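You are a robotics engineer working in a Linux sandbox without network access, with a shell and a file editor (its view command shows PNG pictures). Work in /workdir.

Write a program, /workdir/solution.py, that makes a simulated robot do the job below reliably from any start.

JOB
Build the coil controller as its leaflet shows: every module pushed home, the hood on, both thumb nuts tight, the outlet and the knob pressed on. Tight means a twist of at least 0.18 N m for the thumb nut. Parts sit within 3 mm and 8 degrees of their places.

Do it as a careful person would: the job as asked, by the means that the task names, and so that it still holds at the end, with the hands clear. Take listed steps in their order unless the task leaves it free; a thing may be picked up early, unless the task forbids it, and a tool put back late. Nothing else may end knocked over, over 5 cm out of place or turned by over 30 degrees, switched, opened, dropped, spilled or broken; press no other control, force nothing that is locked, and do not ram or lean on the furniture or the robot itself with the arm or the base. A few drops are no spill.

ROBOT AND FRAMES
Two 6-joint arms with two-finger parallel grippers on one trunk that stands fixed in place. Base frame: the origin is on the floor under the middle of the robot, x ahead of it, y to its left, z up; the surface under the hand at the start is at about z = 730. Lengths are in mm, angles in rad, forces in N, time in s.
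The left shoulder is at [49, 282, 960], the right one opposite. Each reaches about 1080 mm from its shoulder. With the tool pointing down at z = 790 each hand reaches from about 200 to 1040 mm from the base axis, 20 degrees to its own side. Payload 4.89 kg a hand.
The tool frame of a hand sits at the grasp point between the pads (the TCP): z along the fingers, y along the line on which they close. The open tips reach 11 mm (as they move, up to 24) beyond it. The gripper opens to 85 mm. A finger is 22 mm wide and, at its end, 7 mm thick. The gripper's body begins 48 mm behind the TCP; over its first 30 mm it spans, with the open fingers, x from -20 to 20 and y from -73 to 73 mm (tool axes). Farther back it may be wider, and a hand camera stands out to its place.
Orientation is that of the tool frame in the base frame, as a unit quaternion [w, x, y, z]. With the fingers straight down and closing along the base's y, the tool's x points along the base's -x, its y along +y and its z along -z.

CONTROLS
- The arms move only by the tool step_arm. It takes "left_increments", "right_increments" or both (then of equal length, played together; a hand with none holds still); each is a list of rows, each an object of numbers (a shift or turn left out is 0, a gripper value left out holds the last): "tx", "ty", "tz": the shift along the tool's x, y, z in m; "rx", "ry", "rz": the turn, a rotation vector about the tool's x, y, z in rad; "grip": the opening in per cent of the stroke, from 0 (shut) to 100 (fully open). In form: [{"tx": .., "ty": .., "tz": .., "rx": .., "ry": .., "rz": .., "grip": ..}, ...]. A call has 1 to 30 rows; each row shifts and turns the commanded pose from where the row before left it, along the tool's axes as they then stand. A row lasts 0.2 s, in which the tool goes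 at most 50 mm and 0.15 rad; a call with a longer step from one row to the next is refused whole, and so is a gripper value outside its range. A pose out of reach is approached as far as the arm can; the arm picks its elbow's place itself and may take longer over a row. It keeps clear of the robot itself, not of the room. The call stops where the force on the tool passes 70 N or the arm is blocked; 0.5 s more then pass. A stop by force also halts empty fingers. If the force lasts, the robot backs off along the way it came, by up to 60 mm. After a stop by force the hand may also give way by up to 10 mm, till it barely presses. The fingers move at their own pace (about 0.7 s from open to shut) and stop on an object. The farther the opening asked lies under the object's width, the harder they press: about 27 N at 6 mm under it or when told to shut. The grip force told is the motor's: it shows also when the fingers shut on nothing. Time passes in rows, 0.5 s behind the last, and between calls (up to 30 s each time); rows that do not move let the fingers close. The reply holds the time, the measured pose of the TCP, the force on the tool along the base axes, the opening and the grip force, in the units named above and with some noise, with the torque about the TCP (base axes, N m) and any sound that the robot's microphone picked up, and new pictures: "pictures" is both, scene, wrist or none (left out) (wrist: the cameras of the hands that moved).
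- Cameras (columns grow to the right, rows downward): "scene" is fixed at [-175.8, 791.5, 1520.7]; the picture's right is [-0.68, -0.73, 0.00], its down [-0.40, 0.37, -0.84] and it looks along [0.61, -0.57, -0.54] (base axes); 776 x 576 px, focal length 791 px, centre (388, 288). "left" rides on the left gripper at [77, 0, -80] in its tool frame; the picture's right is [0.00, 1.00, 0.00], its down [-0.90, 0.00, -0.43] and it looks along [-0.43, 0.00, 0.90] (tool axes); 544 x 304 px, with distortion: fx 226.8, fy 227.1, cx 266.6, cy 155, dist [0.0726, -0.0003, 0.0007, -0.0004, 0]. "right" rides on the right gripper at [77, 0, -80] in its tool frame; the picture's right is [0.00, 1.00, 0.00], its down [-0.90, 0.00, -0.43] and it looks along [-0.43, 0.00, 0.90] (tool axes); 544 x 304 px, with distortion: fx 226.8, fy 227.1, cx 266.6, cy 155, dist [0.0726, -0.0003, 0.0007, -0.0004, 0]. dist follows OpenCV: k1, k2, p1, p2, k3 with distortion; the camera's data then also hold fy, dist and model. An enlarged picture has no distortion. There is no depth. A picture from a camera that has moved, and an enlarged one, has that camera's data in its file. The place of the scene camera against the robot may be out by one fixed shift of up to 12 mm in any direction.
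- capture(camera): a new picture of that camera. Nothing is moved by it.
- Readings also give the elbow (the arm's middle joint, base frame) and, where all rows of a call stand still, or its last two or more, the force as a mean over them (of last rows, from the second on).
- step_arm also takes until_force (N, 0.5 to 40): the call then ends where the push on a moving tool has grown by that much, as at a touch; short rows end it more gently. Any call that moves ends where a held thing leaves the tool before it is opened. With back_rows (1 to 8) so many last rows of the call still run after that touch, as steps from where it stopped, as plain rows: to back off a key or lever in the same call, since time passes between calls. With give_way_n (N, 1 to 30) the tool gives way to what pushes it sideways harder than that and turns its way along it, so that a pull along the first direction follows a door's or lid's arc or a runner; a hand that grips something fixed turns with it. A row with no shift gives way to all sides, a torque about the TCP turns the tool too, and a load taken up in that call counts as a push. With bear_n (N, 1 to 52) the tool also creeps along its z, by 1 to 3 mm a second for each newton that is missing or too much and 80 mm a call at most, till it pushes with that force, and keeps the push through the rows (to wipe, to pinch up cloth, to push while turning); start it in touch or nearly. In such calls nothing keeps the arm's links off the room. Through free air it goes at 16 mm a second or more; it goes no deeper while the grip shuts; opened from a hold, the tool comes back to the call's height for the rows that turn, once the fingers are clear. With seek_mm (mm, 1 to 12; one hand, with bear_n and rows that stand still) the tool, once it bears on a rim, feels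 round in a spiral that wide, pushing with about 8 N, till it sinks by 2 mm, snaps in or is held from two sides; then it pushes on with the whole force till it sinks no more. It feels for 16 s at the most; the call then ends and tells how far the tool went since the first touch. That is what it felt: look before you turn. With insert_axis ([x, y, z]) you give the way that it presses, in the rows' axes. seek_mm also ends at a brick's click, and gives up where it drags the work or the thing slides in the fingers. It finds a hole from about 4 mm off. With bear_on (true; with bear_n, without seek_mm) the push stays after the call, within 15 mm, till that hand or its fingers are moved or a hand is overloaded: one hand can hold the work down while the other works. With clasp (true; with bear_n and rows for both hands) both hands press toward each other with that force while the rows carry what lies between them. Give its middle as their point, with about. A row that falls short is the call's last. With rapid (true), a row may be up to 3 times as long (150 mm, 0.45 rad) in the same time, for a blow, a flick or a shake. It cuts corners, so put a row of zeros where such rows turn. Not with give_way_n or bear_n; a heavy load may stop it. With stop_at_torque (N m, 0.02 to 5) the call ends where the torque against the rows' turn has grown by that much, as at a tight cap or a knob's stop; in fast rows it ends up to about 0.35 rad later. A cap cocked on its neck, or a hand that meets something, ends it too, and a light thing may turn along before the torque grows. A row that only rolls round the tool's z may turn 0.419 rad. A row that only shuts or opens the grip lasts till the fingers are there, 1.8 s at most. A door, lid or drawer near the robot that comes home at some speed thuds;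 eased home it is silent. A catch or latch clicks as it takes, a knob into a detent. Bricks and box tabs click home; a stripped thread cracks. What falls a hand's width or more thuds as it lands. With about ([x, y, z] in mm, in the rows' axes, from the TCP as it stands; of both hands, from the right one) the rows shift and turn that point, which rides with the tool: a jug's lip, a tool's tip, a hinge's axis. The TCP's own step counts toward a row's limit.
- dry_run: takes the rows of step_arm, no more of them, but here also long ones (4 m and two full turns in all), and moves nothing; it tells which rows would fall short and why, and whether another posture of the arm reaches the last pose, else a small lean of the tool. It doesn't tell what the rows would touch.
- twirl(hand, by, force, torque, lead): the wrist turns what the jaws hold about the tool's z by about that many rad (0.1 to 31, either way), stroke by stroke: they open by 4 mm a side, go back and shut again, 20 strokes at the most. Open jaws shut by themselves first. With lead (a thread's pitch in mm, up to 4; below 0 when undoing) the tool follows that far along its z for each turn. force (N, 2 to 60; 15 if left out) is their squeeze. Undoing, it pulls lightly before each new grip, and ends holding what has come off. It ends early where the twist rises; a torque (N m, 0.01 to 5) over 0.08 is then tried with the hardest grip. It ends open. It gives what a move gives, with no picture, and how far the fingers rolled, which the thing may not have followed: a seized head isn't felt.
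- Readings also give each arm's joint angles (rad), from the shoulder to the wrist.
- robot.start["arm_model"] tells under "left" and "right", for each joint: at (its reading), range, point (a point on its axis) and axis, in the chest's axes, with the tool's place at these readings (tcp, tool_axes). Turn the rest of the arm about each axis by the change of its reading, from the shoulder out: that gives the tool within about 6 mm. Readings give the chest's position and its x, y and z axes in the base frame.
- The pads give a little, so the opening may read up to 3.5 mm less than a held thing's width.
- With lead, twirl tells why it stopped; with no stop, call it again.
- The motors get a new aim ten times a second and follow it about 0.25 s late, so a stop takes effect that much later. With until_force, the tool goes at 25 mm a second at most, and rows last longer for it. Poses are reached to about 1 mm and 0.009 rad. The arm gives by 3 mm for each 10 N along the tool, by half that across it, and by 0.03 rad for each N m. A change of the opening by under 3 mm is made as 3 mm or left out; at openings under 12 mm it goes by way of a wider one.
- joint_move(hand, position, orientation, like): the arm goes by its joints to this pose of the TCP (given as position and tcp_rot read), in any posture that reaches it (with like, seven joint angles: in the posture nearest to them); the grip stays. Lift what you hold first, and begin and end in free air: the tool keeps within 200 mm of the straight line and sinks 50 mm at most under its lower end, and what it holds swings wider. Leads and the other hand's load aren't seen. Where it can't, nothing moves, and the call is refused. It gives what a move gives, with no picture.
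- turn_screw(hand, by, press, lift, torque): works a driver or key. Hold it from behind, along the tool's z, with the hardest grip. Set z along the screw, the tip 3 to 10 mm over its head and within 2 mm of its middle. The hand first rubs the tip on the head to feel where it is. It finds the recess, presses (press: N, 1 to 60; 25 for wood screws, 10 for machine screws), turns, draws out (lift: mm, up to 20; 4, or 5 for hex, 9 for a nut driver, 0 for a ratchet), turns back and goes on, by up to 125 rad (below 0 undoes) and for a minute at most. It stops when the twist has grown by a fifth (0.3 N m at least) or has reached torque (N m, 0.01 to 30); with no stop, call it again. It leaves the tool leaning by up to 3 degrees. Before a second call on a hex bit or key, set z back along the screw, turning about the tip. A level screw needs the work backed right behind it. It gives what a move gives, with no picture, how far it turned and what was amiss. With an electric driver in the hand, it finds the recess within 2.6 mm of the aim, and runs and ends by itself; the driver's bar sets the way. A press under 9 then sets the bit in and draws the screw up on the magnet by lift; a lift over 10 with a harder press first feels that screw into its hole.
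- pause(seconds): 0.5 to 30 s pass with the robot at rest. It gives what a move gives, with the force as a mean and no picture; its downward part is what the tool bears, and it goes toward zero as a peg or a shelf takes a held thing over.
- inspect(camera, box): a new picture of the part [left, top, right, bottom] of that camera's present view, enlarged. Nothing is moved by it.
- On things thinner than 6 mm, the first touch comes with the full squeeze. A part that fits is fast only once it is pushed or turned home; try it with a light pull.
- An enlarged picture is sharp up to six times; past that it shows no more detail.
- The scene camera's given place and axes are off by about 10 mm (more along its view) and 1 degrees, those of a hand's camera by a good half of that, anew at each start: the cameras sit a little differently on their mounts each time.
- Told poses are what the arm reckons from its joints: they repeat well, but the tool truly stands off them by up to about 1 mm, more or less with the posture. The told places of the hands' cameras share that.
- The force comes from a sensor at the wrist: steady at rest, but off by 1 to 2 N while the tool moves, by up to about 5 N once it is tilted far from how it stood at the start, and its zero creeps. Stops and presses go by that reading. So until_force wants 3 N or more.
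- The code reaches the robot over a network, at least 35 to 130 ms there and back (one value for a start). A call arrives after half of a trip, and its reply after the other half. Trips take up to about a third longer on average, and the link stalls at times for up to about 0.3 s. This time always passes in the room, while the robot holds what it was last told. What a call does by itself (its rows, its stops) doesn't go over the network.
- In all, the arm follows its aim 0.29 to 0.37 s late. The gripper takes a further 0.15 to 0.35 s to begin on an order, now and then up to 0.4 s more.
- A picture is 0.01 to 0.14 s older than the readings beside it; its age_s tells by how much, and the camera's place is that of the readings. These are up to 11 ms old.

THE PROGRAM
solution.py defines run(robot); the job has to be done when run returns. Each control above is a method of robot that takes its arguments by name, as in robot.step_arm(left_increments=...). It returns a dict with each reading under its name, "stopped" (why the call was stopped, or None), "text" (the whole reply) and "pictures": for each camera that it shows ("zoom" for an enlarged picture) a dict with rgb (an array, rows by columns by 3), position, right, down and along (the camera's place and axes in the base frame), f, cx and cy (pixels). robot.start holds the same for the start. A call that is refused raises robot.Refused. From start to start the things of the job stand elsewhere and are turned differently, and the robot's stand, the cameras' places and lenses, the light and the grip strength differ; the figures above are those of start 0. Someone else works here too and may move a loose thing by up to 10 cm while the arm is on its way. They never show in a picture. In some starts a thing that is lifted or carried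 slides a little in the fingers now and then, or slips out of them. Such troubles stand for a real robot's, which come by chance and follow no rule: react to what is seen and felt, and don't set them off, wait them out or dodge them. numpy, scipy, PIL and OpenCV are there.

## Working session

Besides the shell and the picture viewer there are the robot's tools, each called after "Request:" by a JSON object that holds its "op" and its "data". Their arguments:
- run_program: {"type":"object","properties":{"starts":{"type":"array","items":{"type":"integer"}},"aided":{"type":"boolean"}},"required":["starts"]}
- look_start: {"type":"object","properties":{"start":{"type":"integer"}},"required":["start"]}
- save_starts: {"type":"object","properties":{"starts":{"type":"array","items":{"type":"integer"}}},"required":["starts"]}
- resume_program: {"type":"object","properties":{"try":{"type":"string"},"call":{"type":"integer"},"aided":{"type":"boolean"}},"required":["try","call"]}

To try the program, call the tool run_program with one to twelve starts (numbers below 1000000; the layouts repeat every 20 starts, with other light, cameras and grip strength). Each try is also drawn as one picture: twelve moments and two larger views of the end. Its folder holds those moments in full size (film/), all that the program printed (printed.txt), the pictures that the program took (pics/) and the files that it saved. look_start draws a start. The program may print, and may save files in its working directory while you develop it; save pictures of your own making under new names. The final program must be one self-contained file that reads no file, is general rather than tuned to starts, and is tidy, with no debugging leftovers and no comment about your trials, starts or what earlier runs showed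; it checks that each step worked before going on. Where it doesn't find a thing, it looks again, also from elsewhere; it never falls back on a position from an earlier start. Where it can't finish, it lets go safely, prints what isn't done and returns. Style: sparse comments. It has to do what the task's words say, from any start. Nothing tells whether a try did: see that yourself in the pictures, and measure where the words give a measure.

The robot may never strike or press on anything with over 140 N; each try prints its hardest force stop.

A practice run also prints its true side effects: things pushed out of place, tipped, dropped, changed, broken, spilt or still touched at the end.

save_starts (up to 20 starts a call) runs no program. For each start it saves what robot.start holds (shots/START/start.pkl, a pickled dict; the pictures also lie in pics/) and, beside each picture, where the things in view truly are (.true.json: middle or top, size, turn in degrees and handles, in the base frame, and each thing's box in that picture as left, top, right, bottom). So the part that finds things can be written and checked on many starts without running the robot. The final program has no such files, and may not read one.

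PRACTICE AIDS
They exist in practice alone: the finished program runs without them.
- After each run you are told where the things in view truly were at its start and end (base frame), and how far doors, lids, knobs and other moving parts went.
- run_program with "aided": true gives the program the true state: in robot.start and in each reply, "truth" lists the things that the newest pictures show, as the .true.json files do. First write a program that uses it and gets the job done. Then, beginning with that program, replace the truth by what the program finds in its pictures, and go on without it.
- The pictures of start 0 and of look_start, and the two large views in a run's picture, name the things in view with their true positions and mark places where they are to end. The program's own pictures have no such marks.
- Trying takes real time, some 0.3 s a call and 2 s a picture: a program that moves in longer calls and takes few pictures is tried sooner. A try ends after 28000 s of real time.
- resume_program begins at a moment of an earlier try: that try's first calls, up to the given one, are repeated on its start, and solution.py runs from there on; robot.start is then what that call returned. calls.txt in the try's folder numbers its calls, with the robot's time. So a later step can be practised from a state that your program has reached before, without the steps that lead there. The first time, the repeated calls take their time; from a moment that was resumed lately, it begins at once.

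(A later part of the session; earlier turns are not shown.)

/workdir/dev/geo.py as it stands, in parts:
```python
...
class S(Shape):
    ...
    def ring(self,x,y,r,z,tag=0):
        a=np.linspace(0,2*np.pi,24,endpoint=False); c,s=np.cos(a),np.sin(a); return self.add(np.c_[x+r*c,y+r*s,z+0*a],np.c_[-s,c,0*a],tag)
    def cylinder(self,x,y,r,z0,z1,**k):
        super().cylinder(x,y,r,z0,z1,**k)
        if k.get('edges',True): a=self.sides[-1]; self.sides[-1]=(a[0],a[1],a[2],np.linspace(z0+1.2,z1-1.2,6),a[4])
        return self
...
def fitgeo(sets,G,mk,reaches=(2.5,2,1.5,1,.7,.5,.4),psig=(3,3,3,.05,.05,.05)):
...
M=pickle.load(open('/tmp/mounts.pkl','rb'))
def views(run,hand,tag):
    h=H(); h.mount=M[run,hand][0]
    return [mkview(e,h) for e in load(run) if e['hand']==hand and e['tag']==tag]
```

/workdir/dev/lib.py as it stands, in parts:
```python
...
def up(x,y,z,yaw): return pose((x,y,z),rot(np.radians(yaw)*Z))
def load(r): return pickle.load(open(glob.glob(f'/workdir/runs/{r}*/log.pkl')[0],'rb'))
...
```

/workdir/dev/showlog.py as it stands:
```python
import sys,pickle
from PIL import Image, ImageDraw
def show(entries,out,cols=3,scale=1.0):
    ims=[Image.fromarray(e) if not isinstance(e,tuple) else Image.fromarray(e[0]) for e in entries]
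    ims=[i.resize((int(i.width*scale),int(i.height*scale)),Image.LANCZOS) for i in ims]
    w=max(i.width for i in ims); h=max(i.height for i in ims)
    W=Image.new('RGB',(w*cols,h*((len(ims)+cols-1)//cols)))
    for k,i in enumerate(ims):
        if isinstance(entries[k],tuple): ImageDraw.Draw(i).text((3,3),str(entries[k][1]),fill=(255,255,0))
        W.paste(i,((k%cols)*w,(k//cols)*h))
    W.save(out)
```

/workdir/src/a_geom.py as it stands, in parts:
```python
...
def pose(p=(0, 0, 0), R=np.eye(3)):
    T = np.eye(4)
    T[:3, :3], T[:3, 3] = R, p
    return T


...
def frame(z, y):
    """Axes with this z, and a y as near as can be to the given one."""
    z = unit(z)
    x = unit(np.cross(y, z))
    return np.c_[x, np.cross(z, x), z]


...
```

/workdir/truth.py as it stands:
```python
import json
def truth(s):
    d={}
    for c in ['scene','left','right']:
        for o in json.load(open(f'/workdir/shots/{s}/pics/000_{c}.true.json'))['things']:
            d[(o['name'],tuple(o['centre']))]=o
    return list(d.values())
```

View /tmp/a.png

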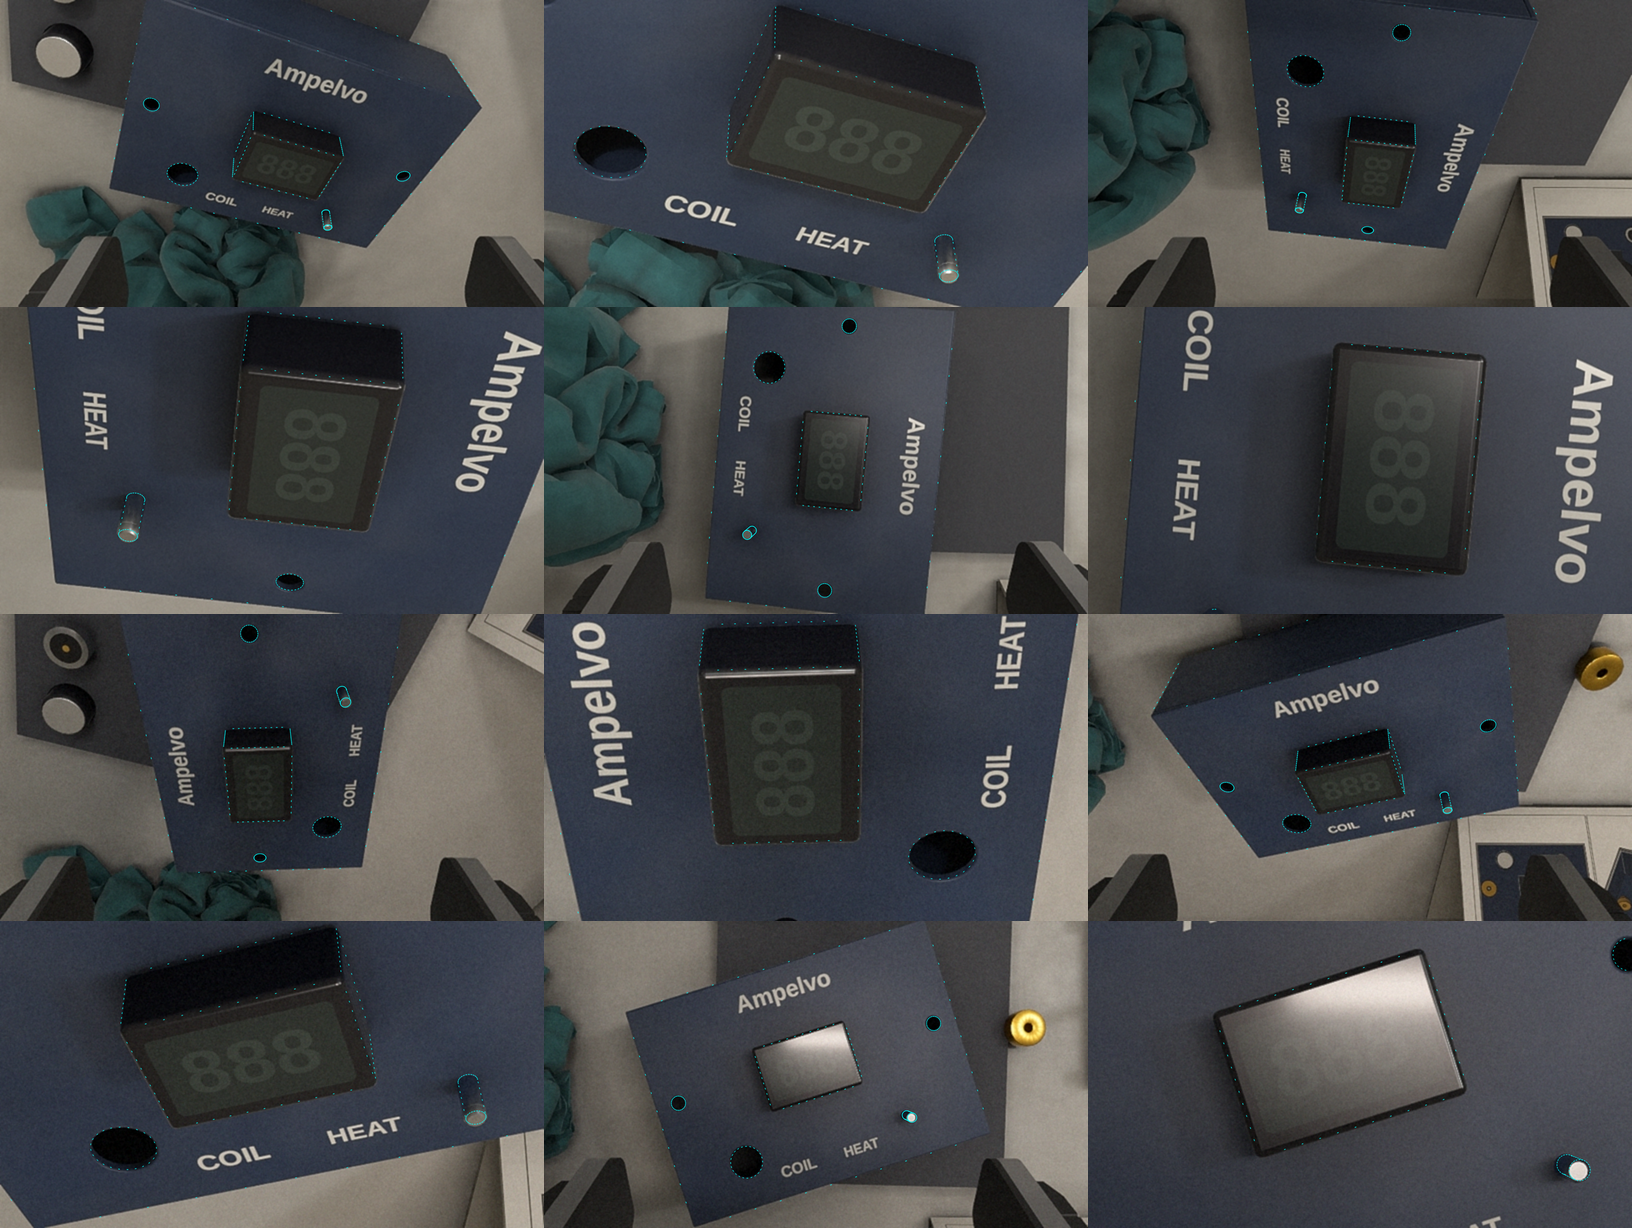

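```bash
cd /workdir; cat > /tmp/t.py <<'E'
import sys; sys.path.insert(0,'/workdir/dev')
from geo import *
V=lambda n:(views('005_start4','right',n),views('005_start5','right',n))
ps=(3,3,.3,.005,.005,.0)
def nut(r,z0,hr): return S().cylinder(0,0,r,z0,18).ring(0,0,hr,18)
a,b=V('thumb nut')
ims=fitgeo([(a,up(588,-174,734,0)),(b,up(642,-203,734,0))],dict(r=(13,1),z0=(6,2),hr=(3.5,1)),nut,psig=ps)
def outlet(r,z0,z1,ir,dr): return S().cylinder(0,0,r,z0,z1).ring(0,0,ir,22).ring(0,0,dr,22)
a,b=V('coil outlet')
ims+=fitgeo([(a,up(587,-222,734,0)),(b,up(641,-251,734,0))],dict(r=(12.5,1),z0=(8,2),z1=(21,1),ir=(9,1),dr=(2,1)),outlet,psig=ps)
def knob(r,z0,z1,ir): return S().cylinder(0,0,r,z0,z1).ring(0,0,ir,20)
a,b=V('heat knob')
ims+=fitgeo([(a,up(586,-270,734,0)),(b,up(639,-299,734,0))],dict(r=(15,1),z0=(5,2),z1=(19,1),ir=(13,1)),knob,psig=ps)
show([i[:,200:888] for i in ims],'/tmp/a.png',4,0.6)
E
python3 /tmp/t.py
```

```text
{'r': 12.74, 'z0': 5.83, 'hr': 3.4} [[587.667, -174.119, 733.976, -0.001, 0.001, 0.0], [642.0, -203.0, 734.0, 0.0, 0.0, 0.0]]
{'r': 12.37, 'z0': 8.92, 'z1': 21.59, 'ir': 8.96, 'dr': 1.89} [[586.747, -222.026, 733.96, -0.002, -0.002, 0.0], [640.629, -250.832, 734.628, -0.0, -0.001, 0.0]]
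{'r': 14.96, 'z0': 4.13, 'z1': 18.33, 'ir': 13.01} [[585.823, -269.984, 733.755, -0.0, -0.005, 0.0], [639.633, -298.903, 733.913, -0.001, -0.004, 0.0]]
```

View /tmp/a.png

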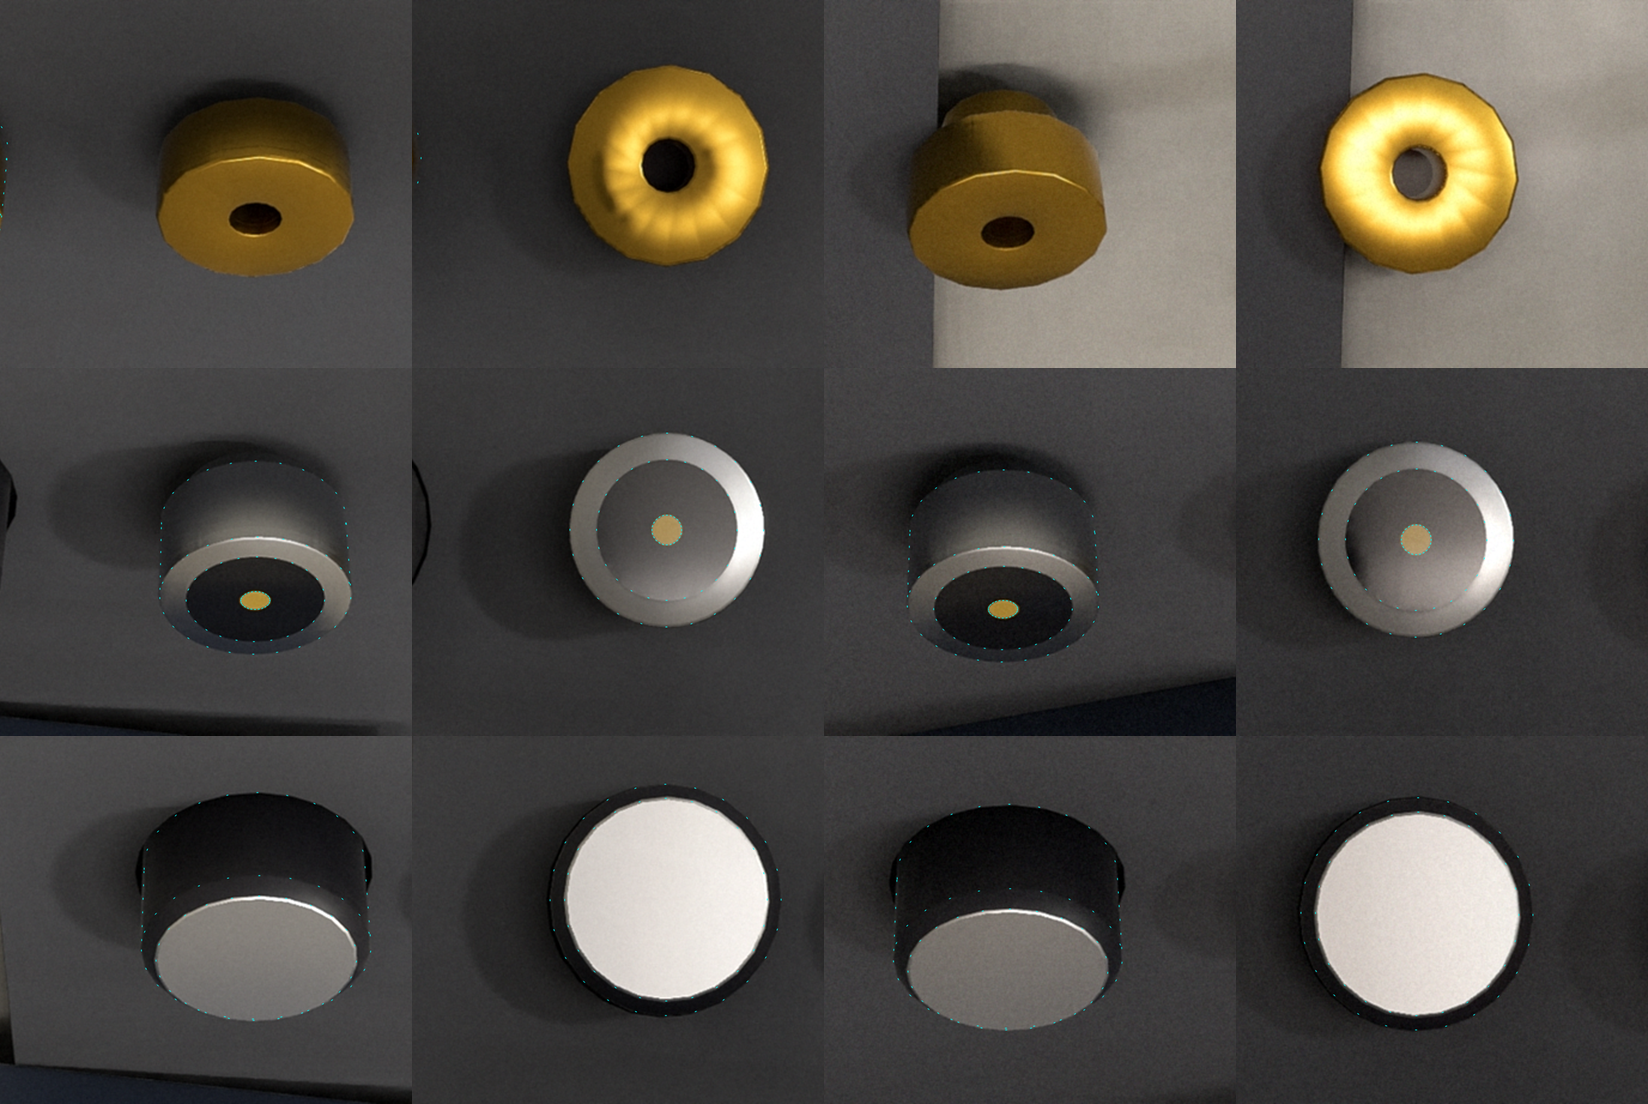

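```bash
cd /workdir; cat > /tmp/t.py <<'E'
import sys; sys.path.insert(0,'/workdir/dev')
from lib import *
A=load('005_start4');B=load('005_start5')
show([(e['pic']['rgb'][:,100:444],i) for i,e in list(enumerate(A))[4:32] if i in (4,5,8,9,10,11,12,16,17,20,21,24,25,28,29)]+[(e['pic']['rgb'][:,100:444],i) for i,e in list(enumerate(B))[4:13]],'/tmp/a.png',6,0.8)
d=pickle.load(open('/workdir/shots/0/start.pkl','rb')); print({k:v for k,v in d['pictures']['left'].items() if k!='rgb'})
print({k:v for k,v in A[4]['pic'].items() if k!='rgb'})
from truth import truth
for s in range(20):
    t=truth(s); print(s,[(o['name'].split()[-1][:4],*map(int,o['centre']),int(o['yaw']),o['tilt']) for o in t if o['name'].endswith(('leaflet',)) or (o.get('tilt',0) not in (0,90))  or (o['name'] in('power module','heat sink','relay','capacitor','control card','probe module','plug-in fuse') and o['tilt']==0 and o['yaw']!=-90)])
E
python3 /tmp/t.py
```

```text
{'position': array([ 510.6,  242.9, 1072.6]), 'right': array([-0.001,  1.   , -0.   ]), 'down': array([0.902, 0.001, 0.431]), 'along': array([ 0.431,  0.   , -0.902]), 'f': 226.8, 'cx': 266.6, 'cy': 155.0, 'fy': 227.1, 'dist': array([ 0.073, -0.   ,  0.001, -0.   ,  0.   ]), 'model': 'radial', 'age_s': 0.105}
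{'position': array([573.7, 499.3, 928.5]), 'right': array([0.965, 0.263, 0.002]), 'down': array([ 0.21 , -0.772,  0.6  ]), 'along': array([ 0.159, -0.579, -0.8  ]), 'f': 1068.2, 'cx': 270.1, 'cy': 151.1, 'age_s': 0.04}
0 [('leaf', 867, 37, 863, -90, 0)]
1 [('hood', 723, -311, 777, -153, 4)]
2 [('hood', 772, -275, 777, 2, 4), ('modu', 677, 212, 746, -12, 97)]
3 []
4 [('hood', 726, -270, 778, -5, 4)]
5 [('modu', 609, 306, 746, -107, 97), ('nut', 734, -117, 739, -138, 3)]
6 [('hood', 765, -328, 777, -159, 4)]
7 [('leaf', 870, 131, 863, -91, 0)]
8 [('hood', 736, -235, 776, 25, 5), ('nut', 547, -36, 739, 152, 4)]
9 [('hood', 784, -267, 777, 160, 4), ('card', 674, 426, 744, -180, 117)]
10 []
11 [('leaf', 870, 15, 863, -90, 0)]
12 [('hood', 738, -279, 779, 174, 5), ('nut', 666, -122, 739, 140, 4)]
13 []
14 [('hood', 696, -289, 778, 89, 4), ('card', 717, 120, 744, 125, 106), ('leaf', 873, -40, 863, -90, 0)]
15 [('hood', 730, -362, 776, 20, 5)]
16 [('modu', 751, 231, 757, 14, 0)]
17 [('hood', 721, -108, 778, 180, 4)]
18 [('hood', 686, -303, 778, 176, 4), ('leaf', 871, 66, 863, -90, 0)]
19 [('rela', 725, 262, 745, 119, 100), ('nut', 498, -121, 739, -90, 4)]
```

View /tmp/a.png

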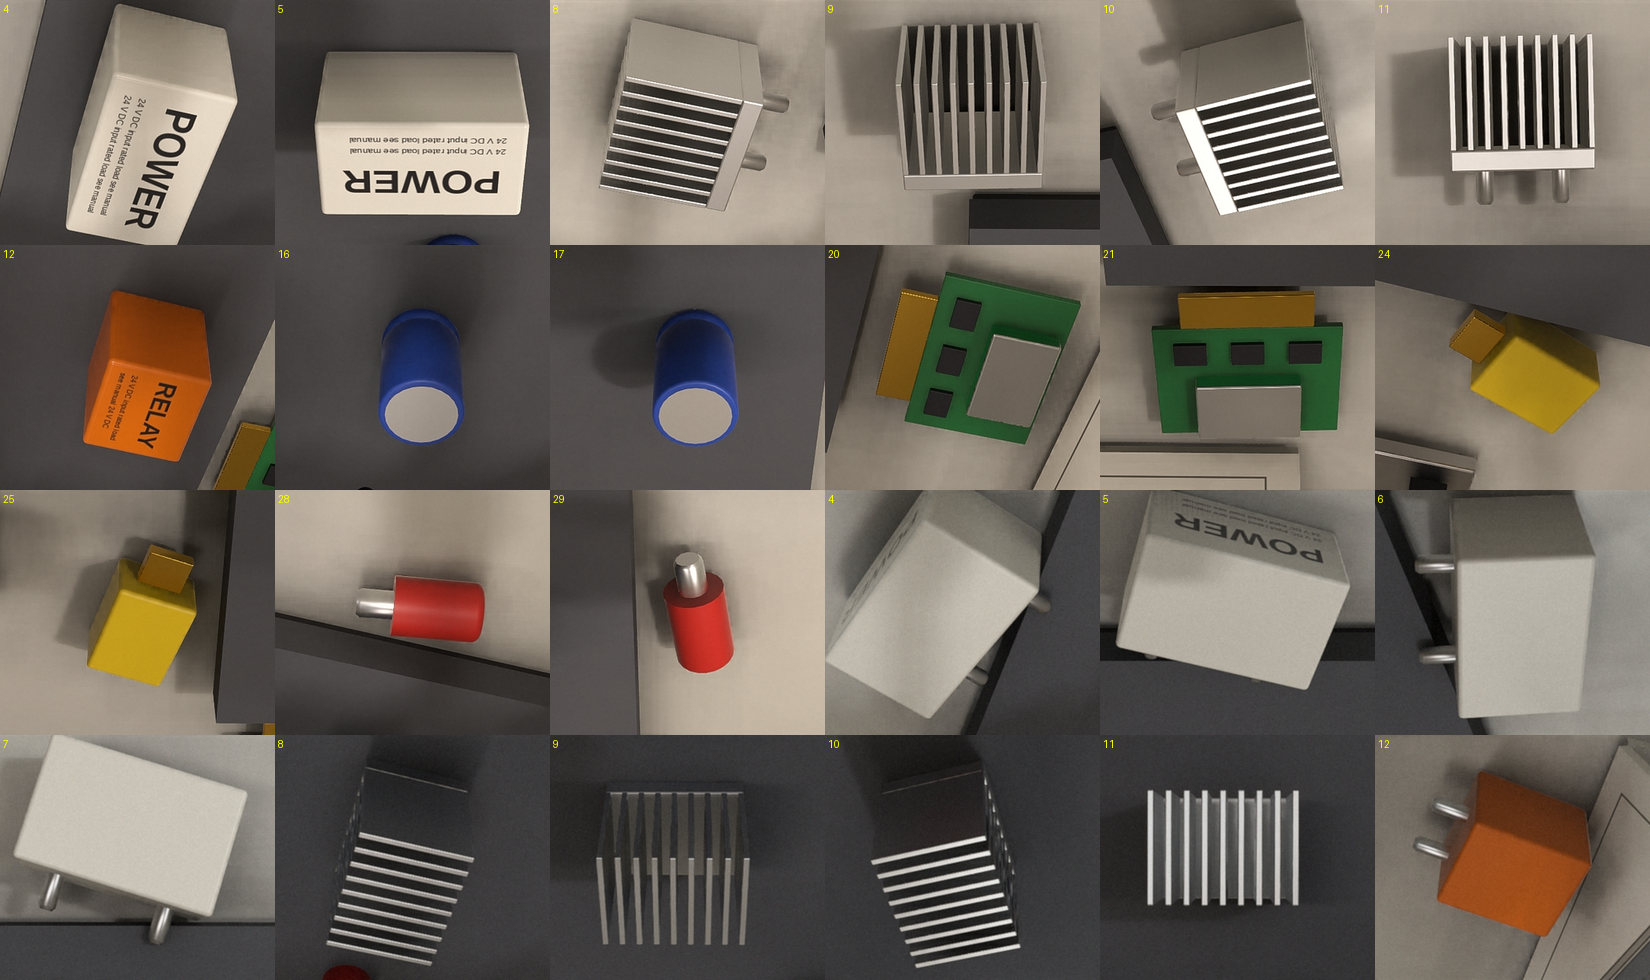

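```bash
cd /workdir; cat > /tmp/t.py <<'E'
import sys; sys.path.insert(0,'/workdir/dev')
from geo import *
for e in load('007_start4')[:2]: print({k:v for k,v in e['pic'].items() if k!='rgb'},e['box'],e['R']@MOUNT[:3,2])
def sink(w,t,b,pr):
    s=S().box(0,0,w,26,0,b).cylinder(-9.5,0,pr,-9,0,rims=(1,0)).cylinder(9.5,0,pr,-9,0,rims=(1,0))
    for x in np.linspace(-1,1,9)*(w-t)/2: s.box(x,0,t,26,b,32)
    return s
def lying(c,pinhead,h,roll=0):
    d=vec(np.cos(np.radians(pinhead)),np.sin(np.radians(pinhead)),0)
    R=frame(-d,Z)@rot(roll*Z); return pose(vec(*c)+d*(h/2-4.5),R)
a=views('005_start4','left','heat sink'); b=views('005_start5','left','heat sink')
ims=fitgeo([(a,lying((543,230,742.4),2,32)),(b,up(717.7,267,747,-90))],dict(w=(34,1),t=(1.3,.5),b=(4.5,1),pr=(2,.5)),sink,reaches=(1.2,1,.8,.6,.5,.4,.4))
# studs
def studs(x,y,r,z1,r2): return S().cylinder(-x,y,r,68,z1,rims=(0,1)).cylinder(x,y,r,68,z1,rims=(0,1)).cylinder(x,y,r2,12,64,rims=(0,0)).cylinder(-x,y,r2,12,64,rims=(0,0))
a=views('005_start4','left','chassis'); b=views('005_start5','right','chassis')
ims+=fitgeo([(a,M['005_start4','left'][1]),(b,M['005_start5','right'][1])],dict(x=(77,1),y=(6,1),r=(3,.5),z1=(81,1),r2=(4.5,1)),studs,psig=(0,)*6)[:4]
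show(ims,'/tmp/a.png',3,0.5)
E
python3 /tmp/t.py
```

```text
{'position': array([690.4,  44.5, 940.3]), 'right': array([-1.   ,  0.005,  0.002]), 'down': array([0.005, 0.902, 0.432]), 'along': array([ 0.001,  0.432, -0.902]), 'f': 654.0, 'cx': 272.0, 'cy': 32.9, 'age_s': 0.029} [np.float64(171.09021615518265), np.float64(144.09257706726478), np.float64(362.10978384481695), np.float64(250.8388060702957)] [ 0.001  0.432 -0.902]
{'position': array([691.7,  45.6, 874.5]), 'right': array([-1.   , -0.002, -0.002]), 'down': array([-0.002,  0.903,  0.43 ]), 'along': array([ 0.001,  0.43 , -0.903]), 'f': 654.0, 'cx': 272.0, 'cy': 32.9, 'age_s': 0.043} [np.float64(171.09021615518287), np.float64(144.09257706726478), np.float64(362.1097838448172), np.float64(250.8388060702957)] [ 0.001  0.43  -0.903]
{'w': 33.86, 't': 1.35, 'b': 4.91, 'pr': 1.4} [[555.129, 230.957, 742.49, 1.226, -1.184, -1.187], [717.502, 267.283, 746.994, -0.004, 0.005, -1.573]]
{'x': 76.99, 'y': 5.94, 'r': 2.98, 'z1': 79.76, 'r2': 4.46} [[657.965, 80.139, 729.311, -0.002, -0.001, -1.569], [708.031, 30.015, 730.401, -0.001, -0.001, -1.571]]
```

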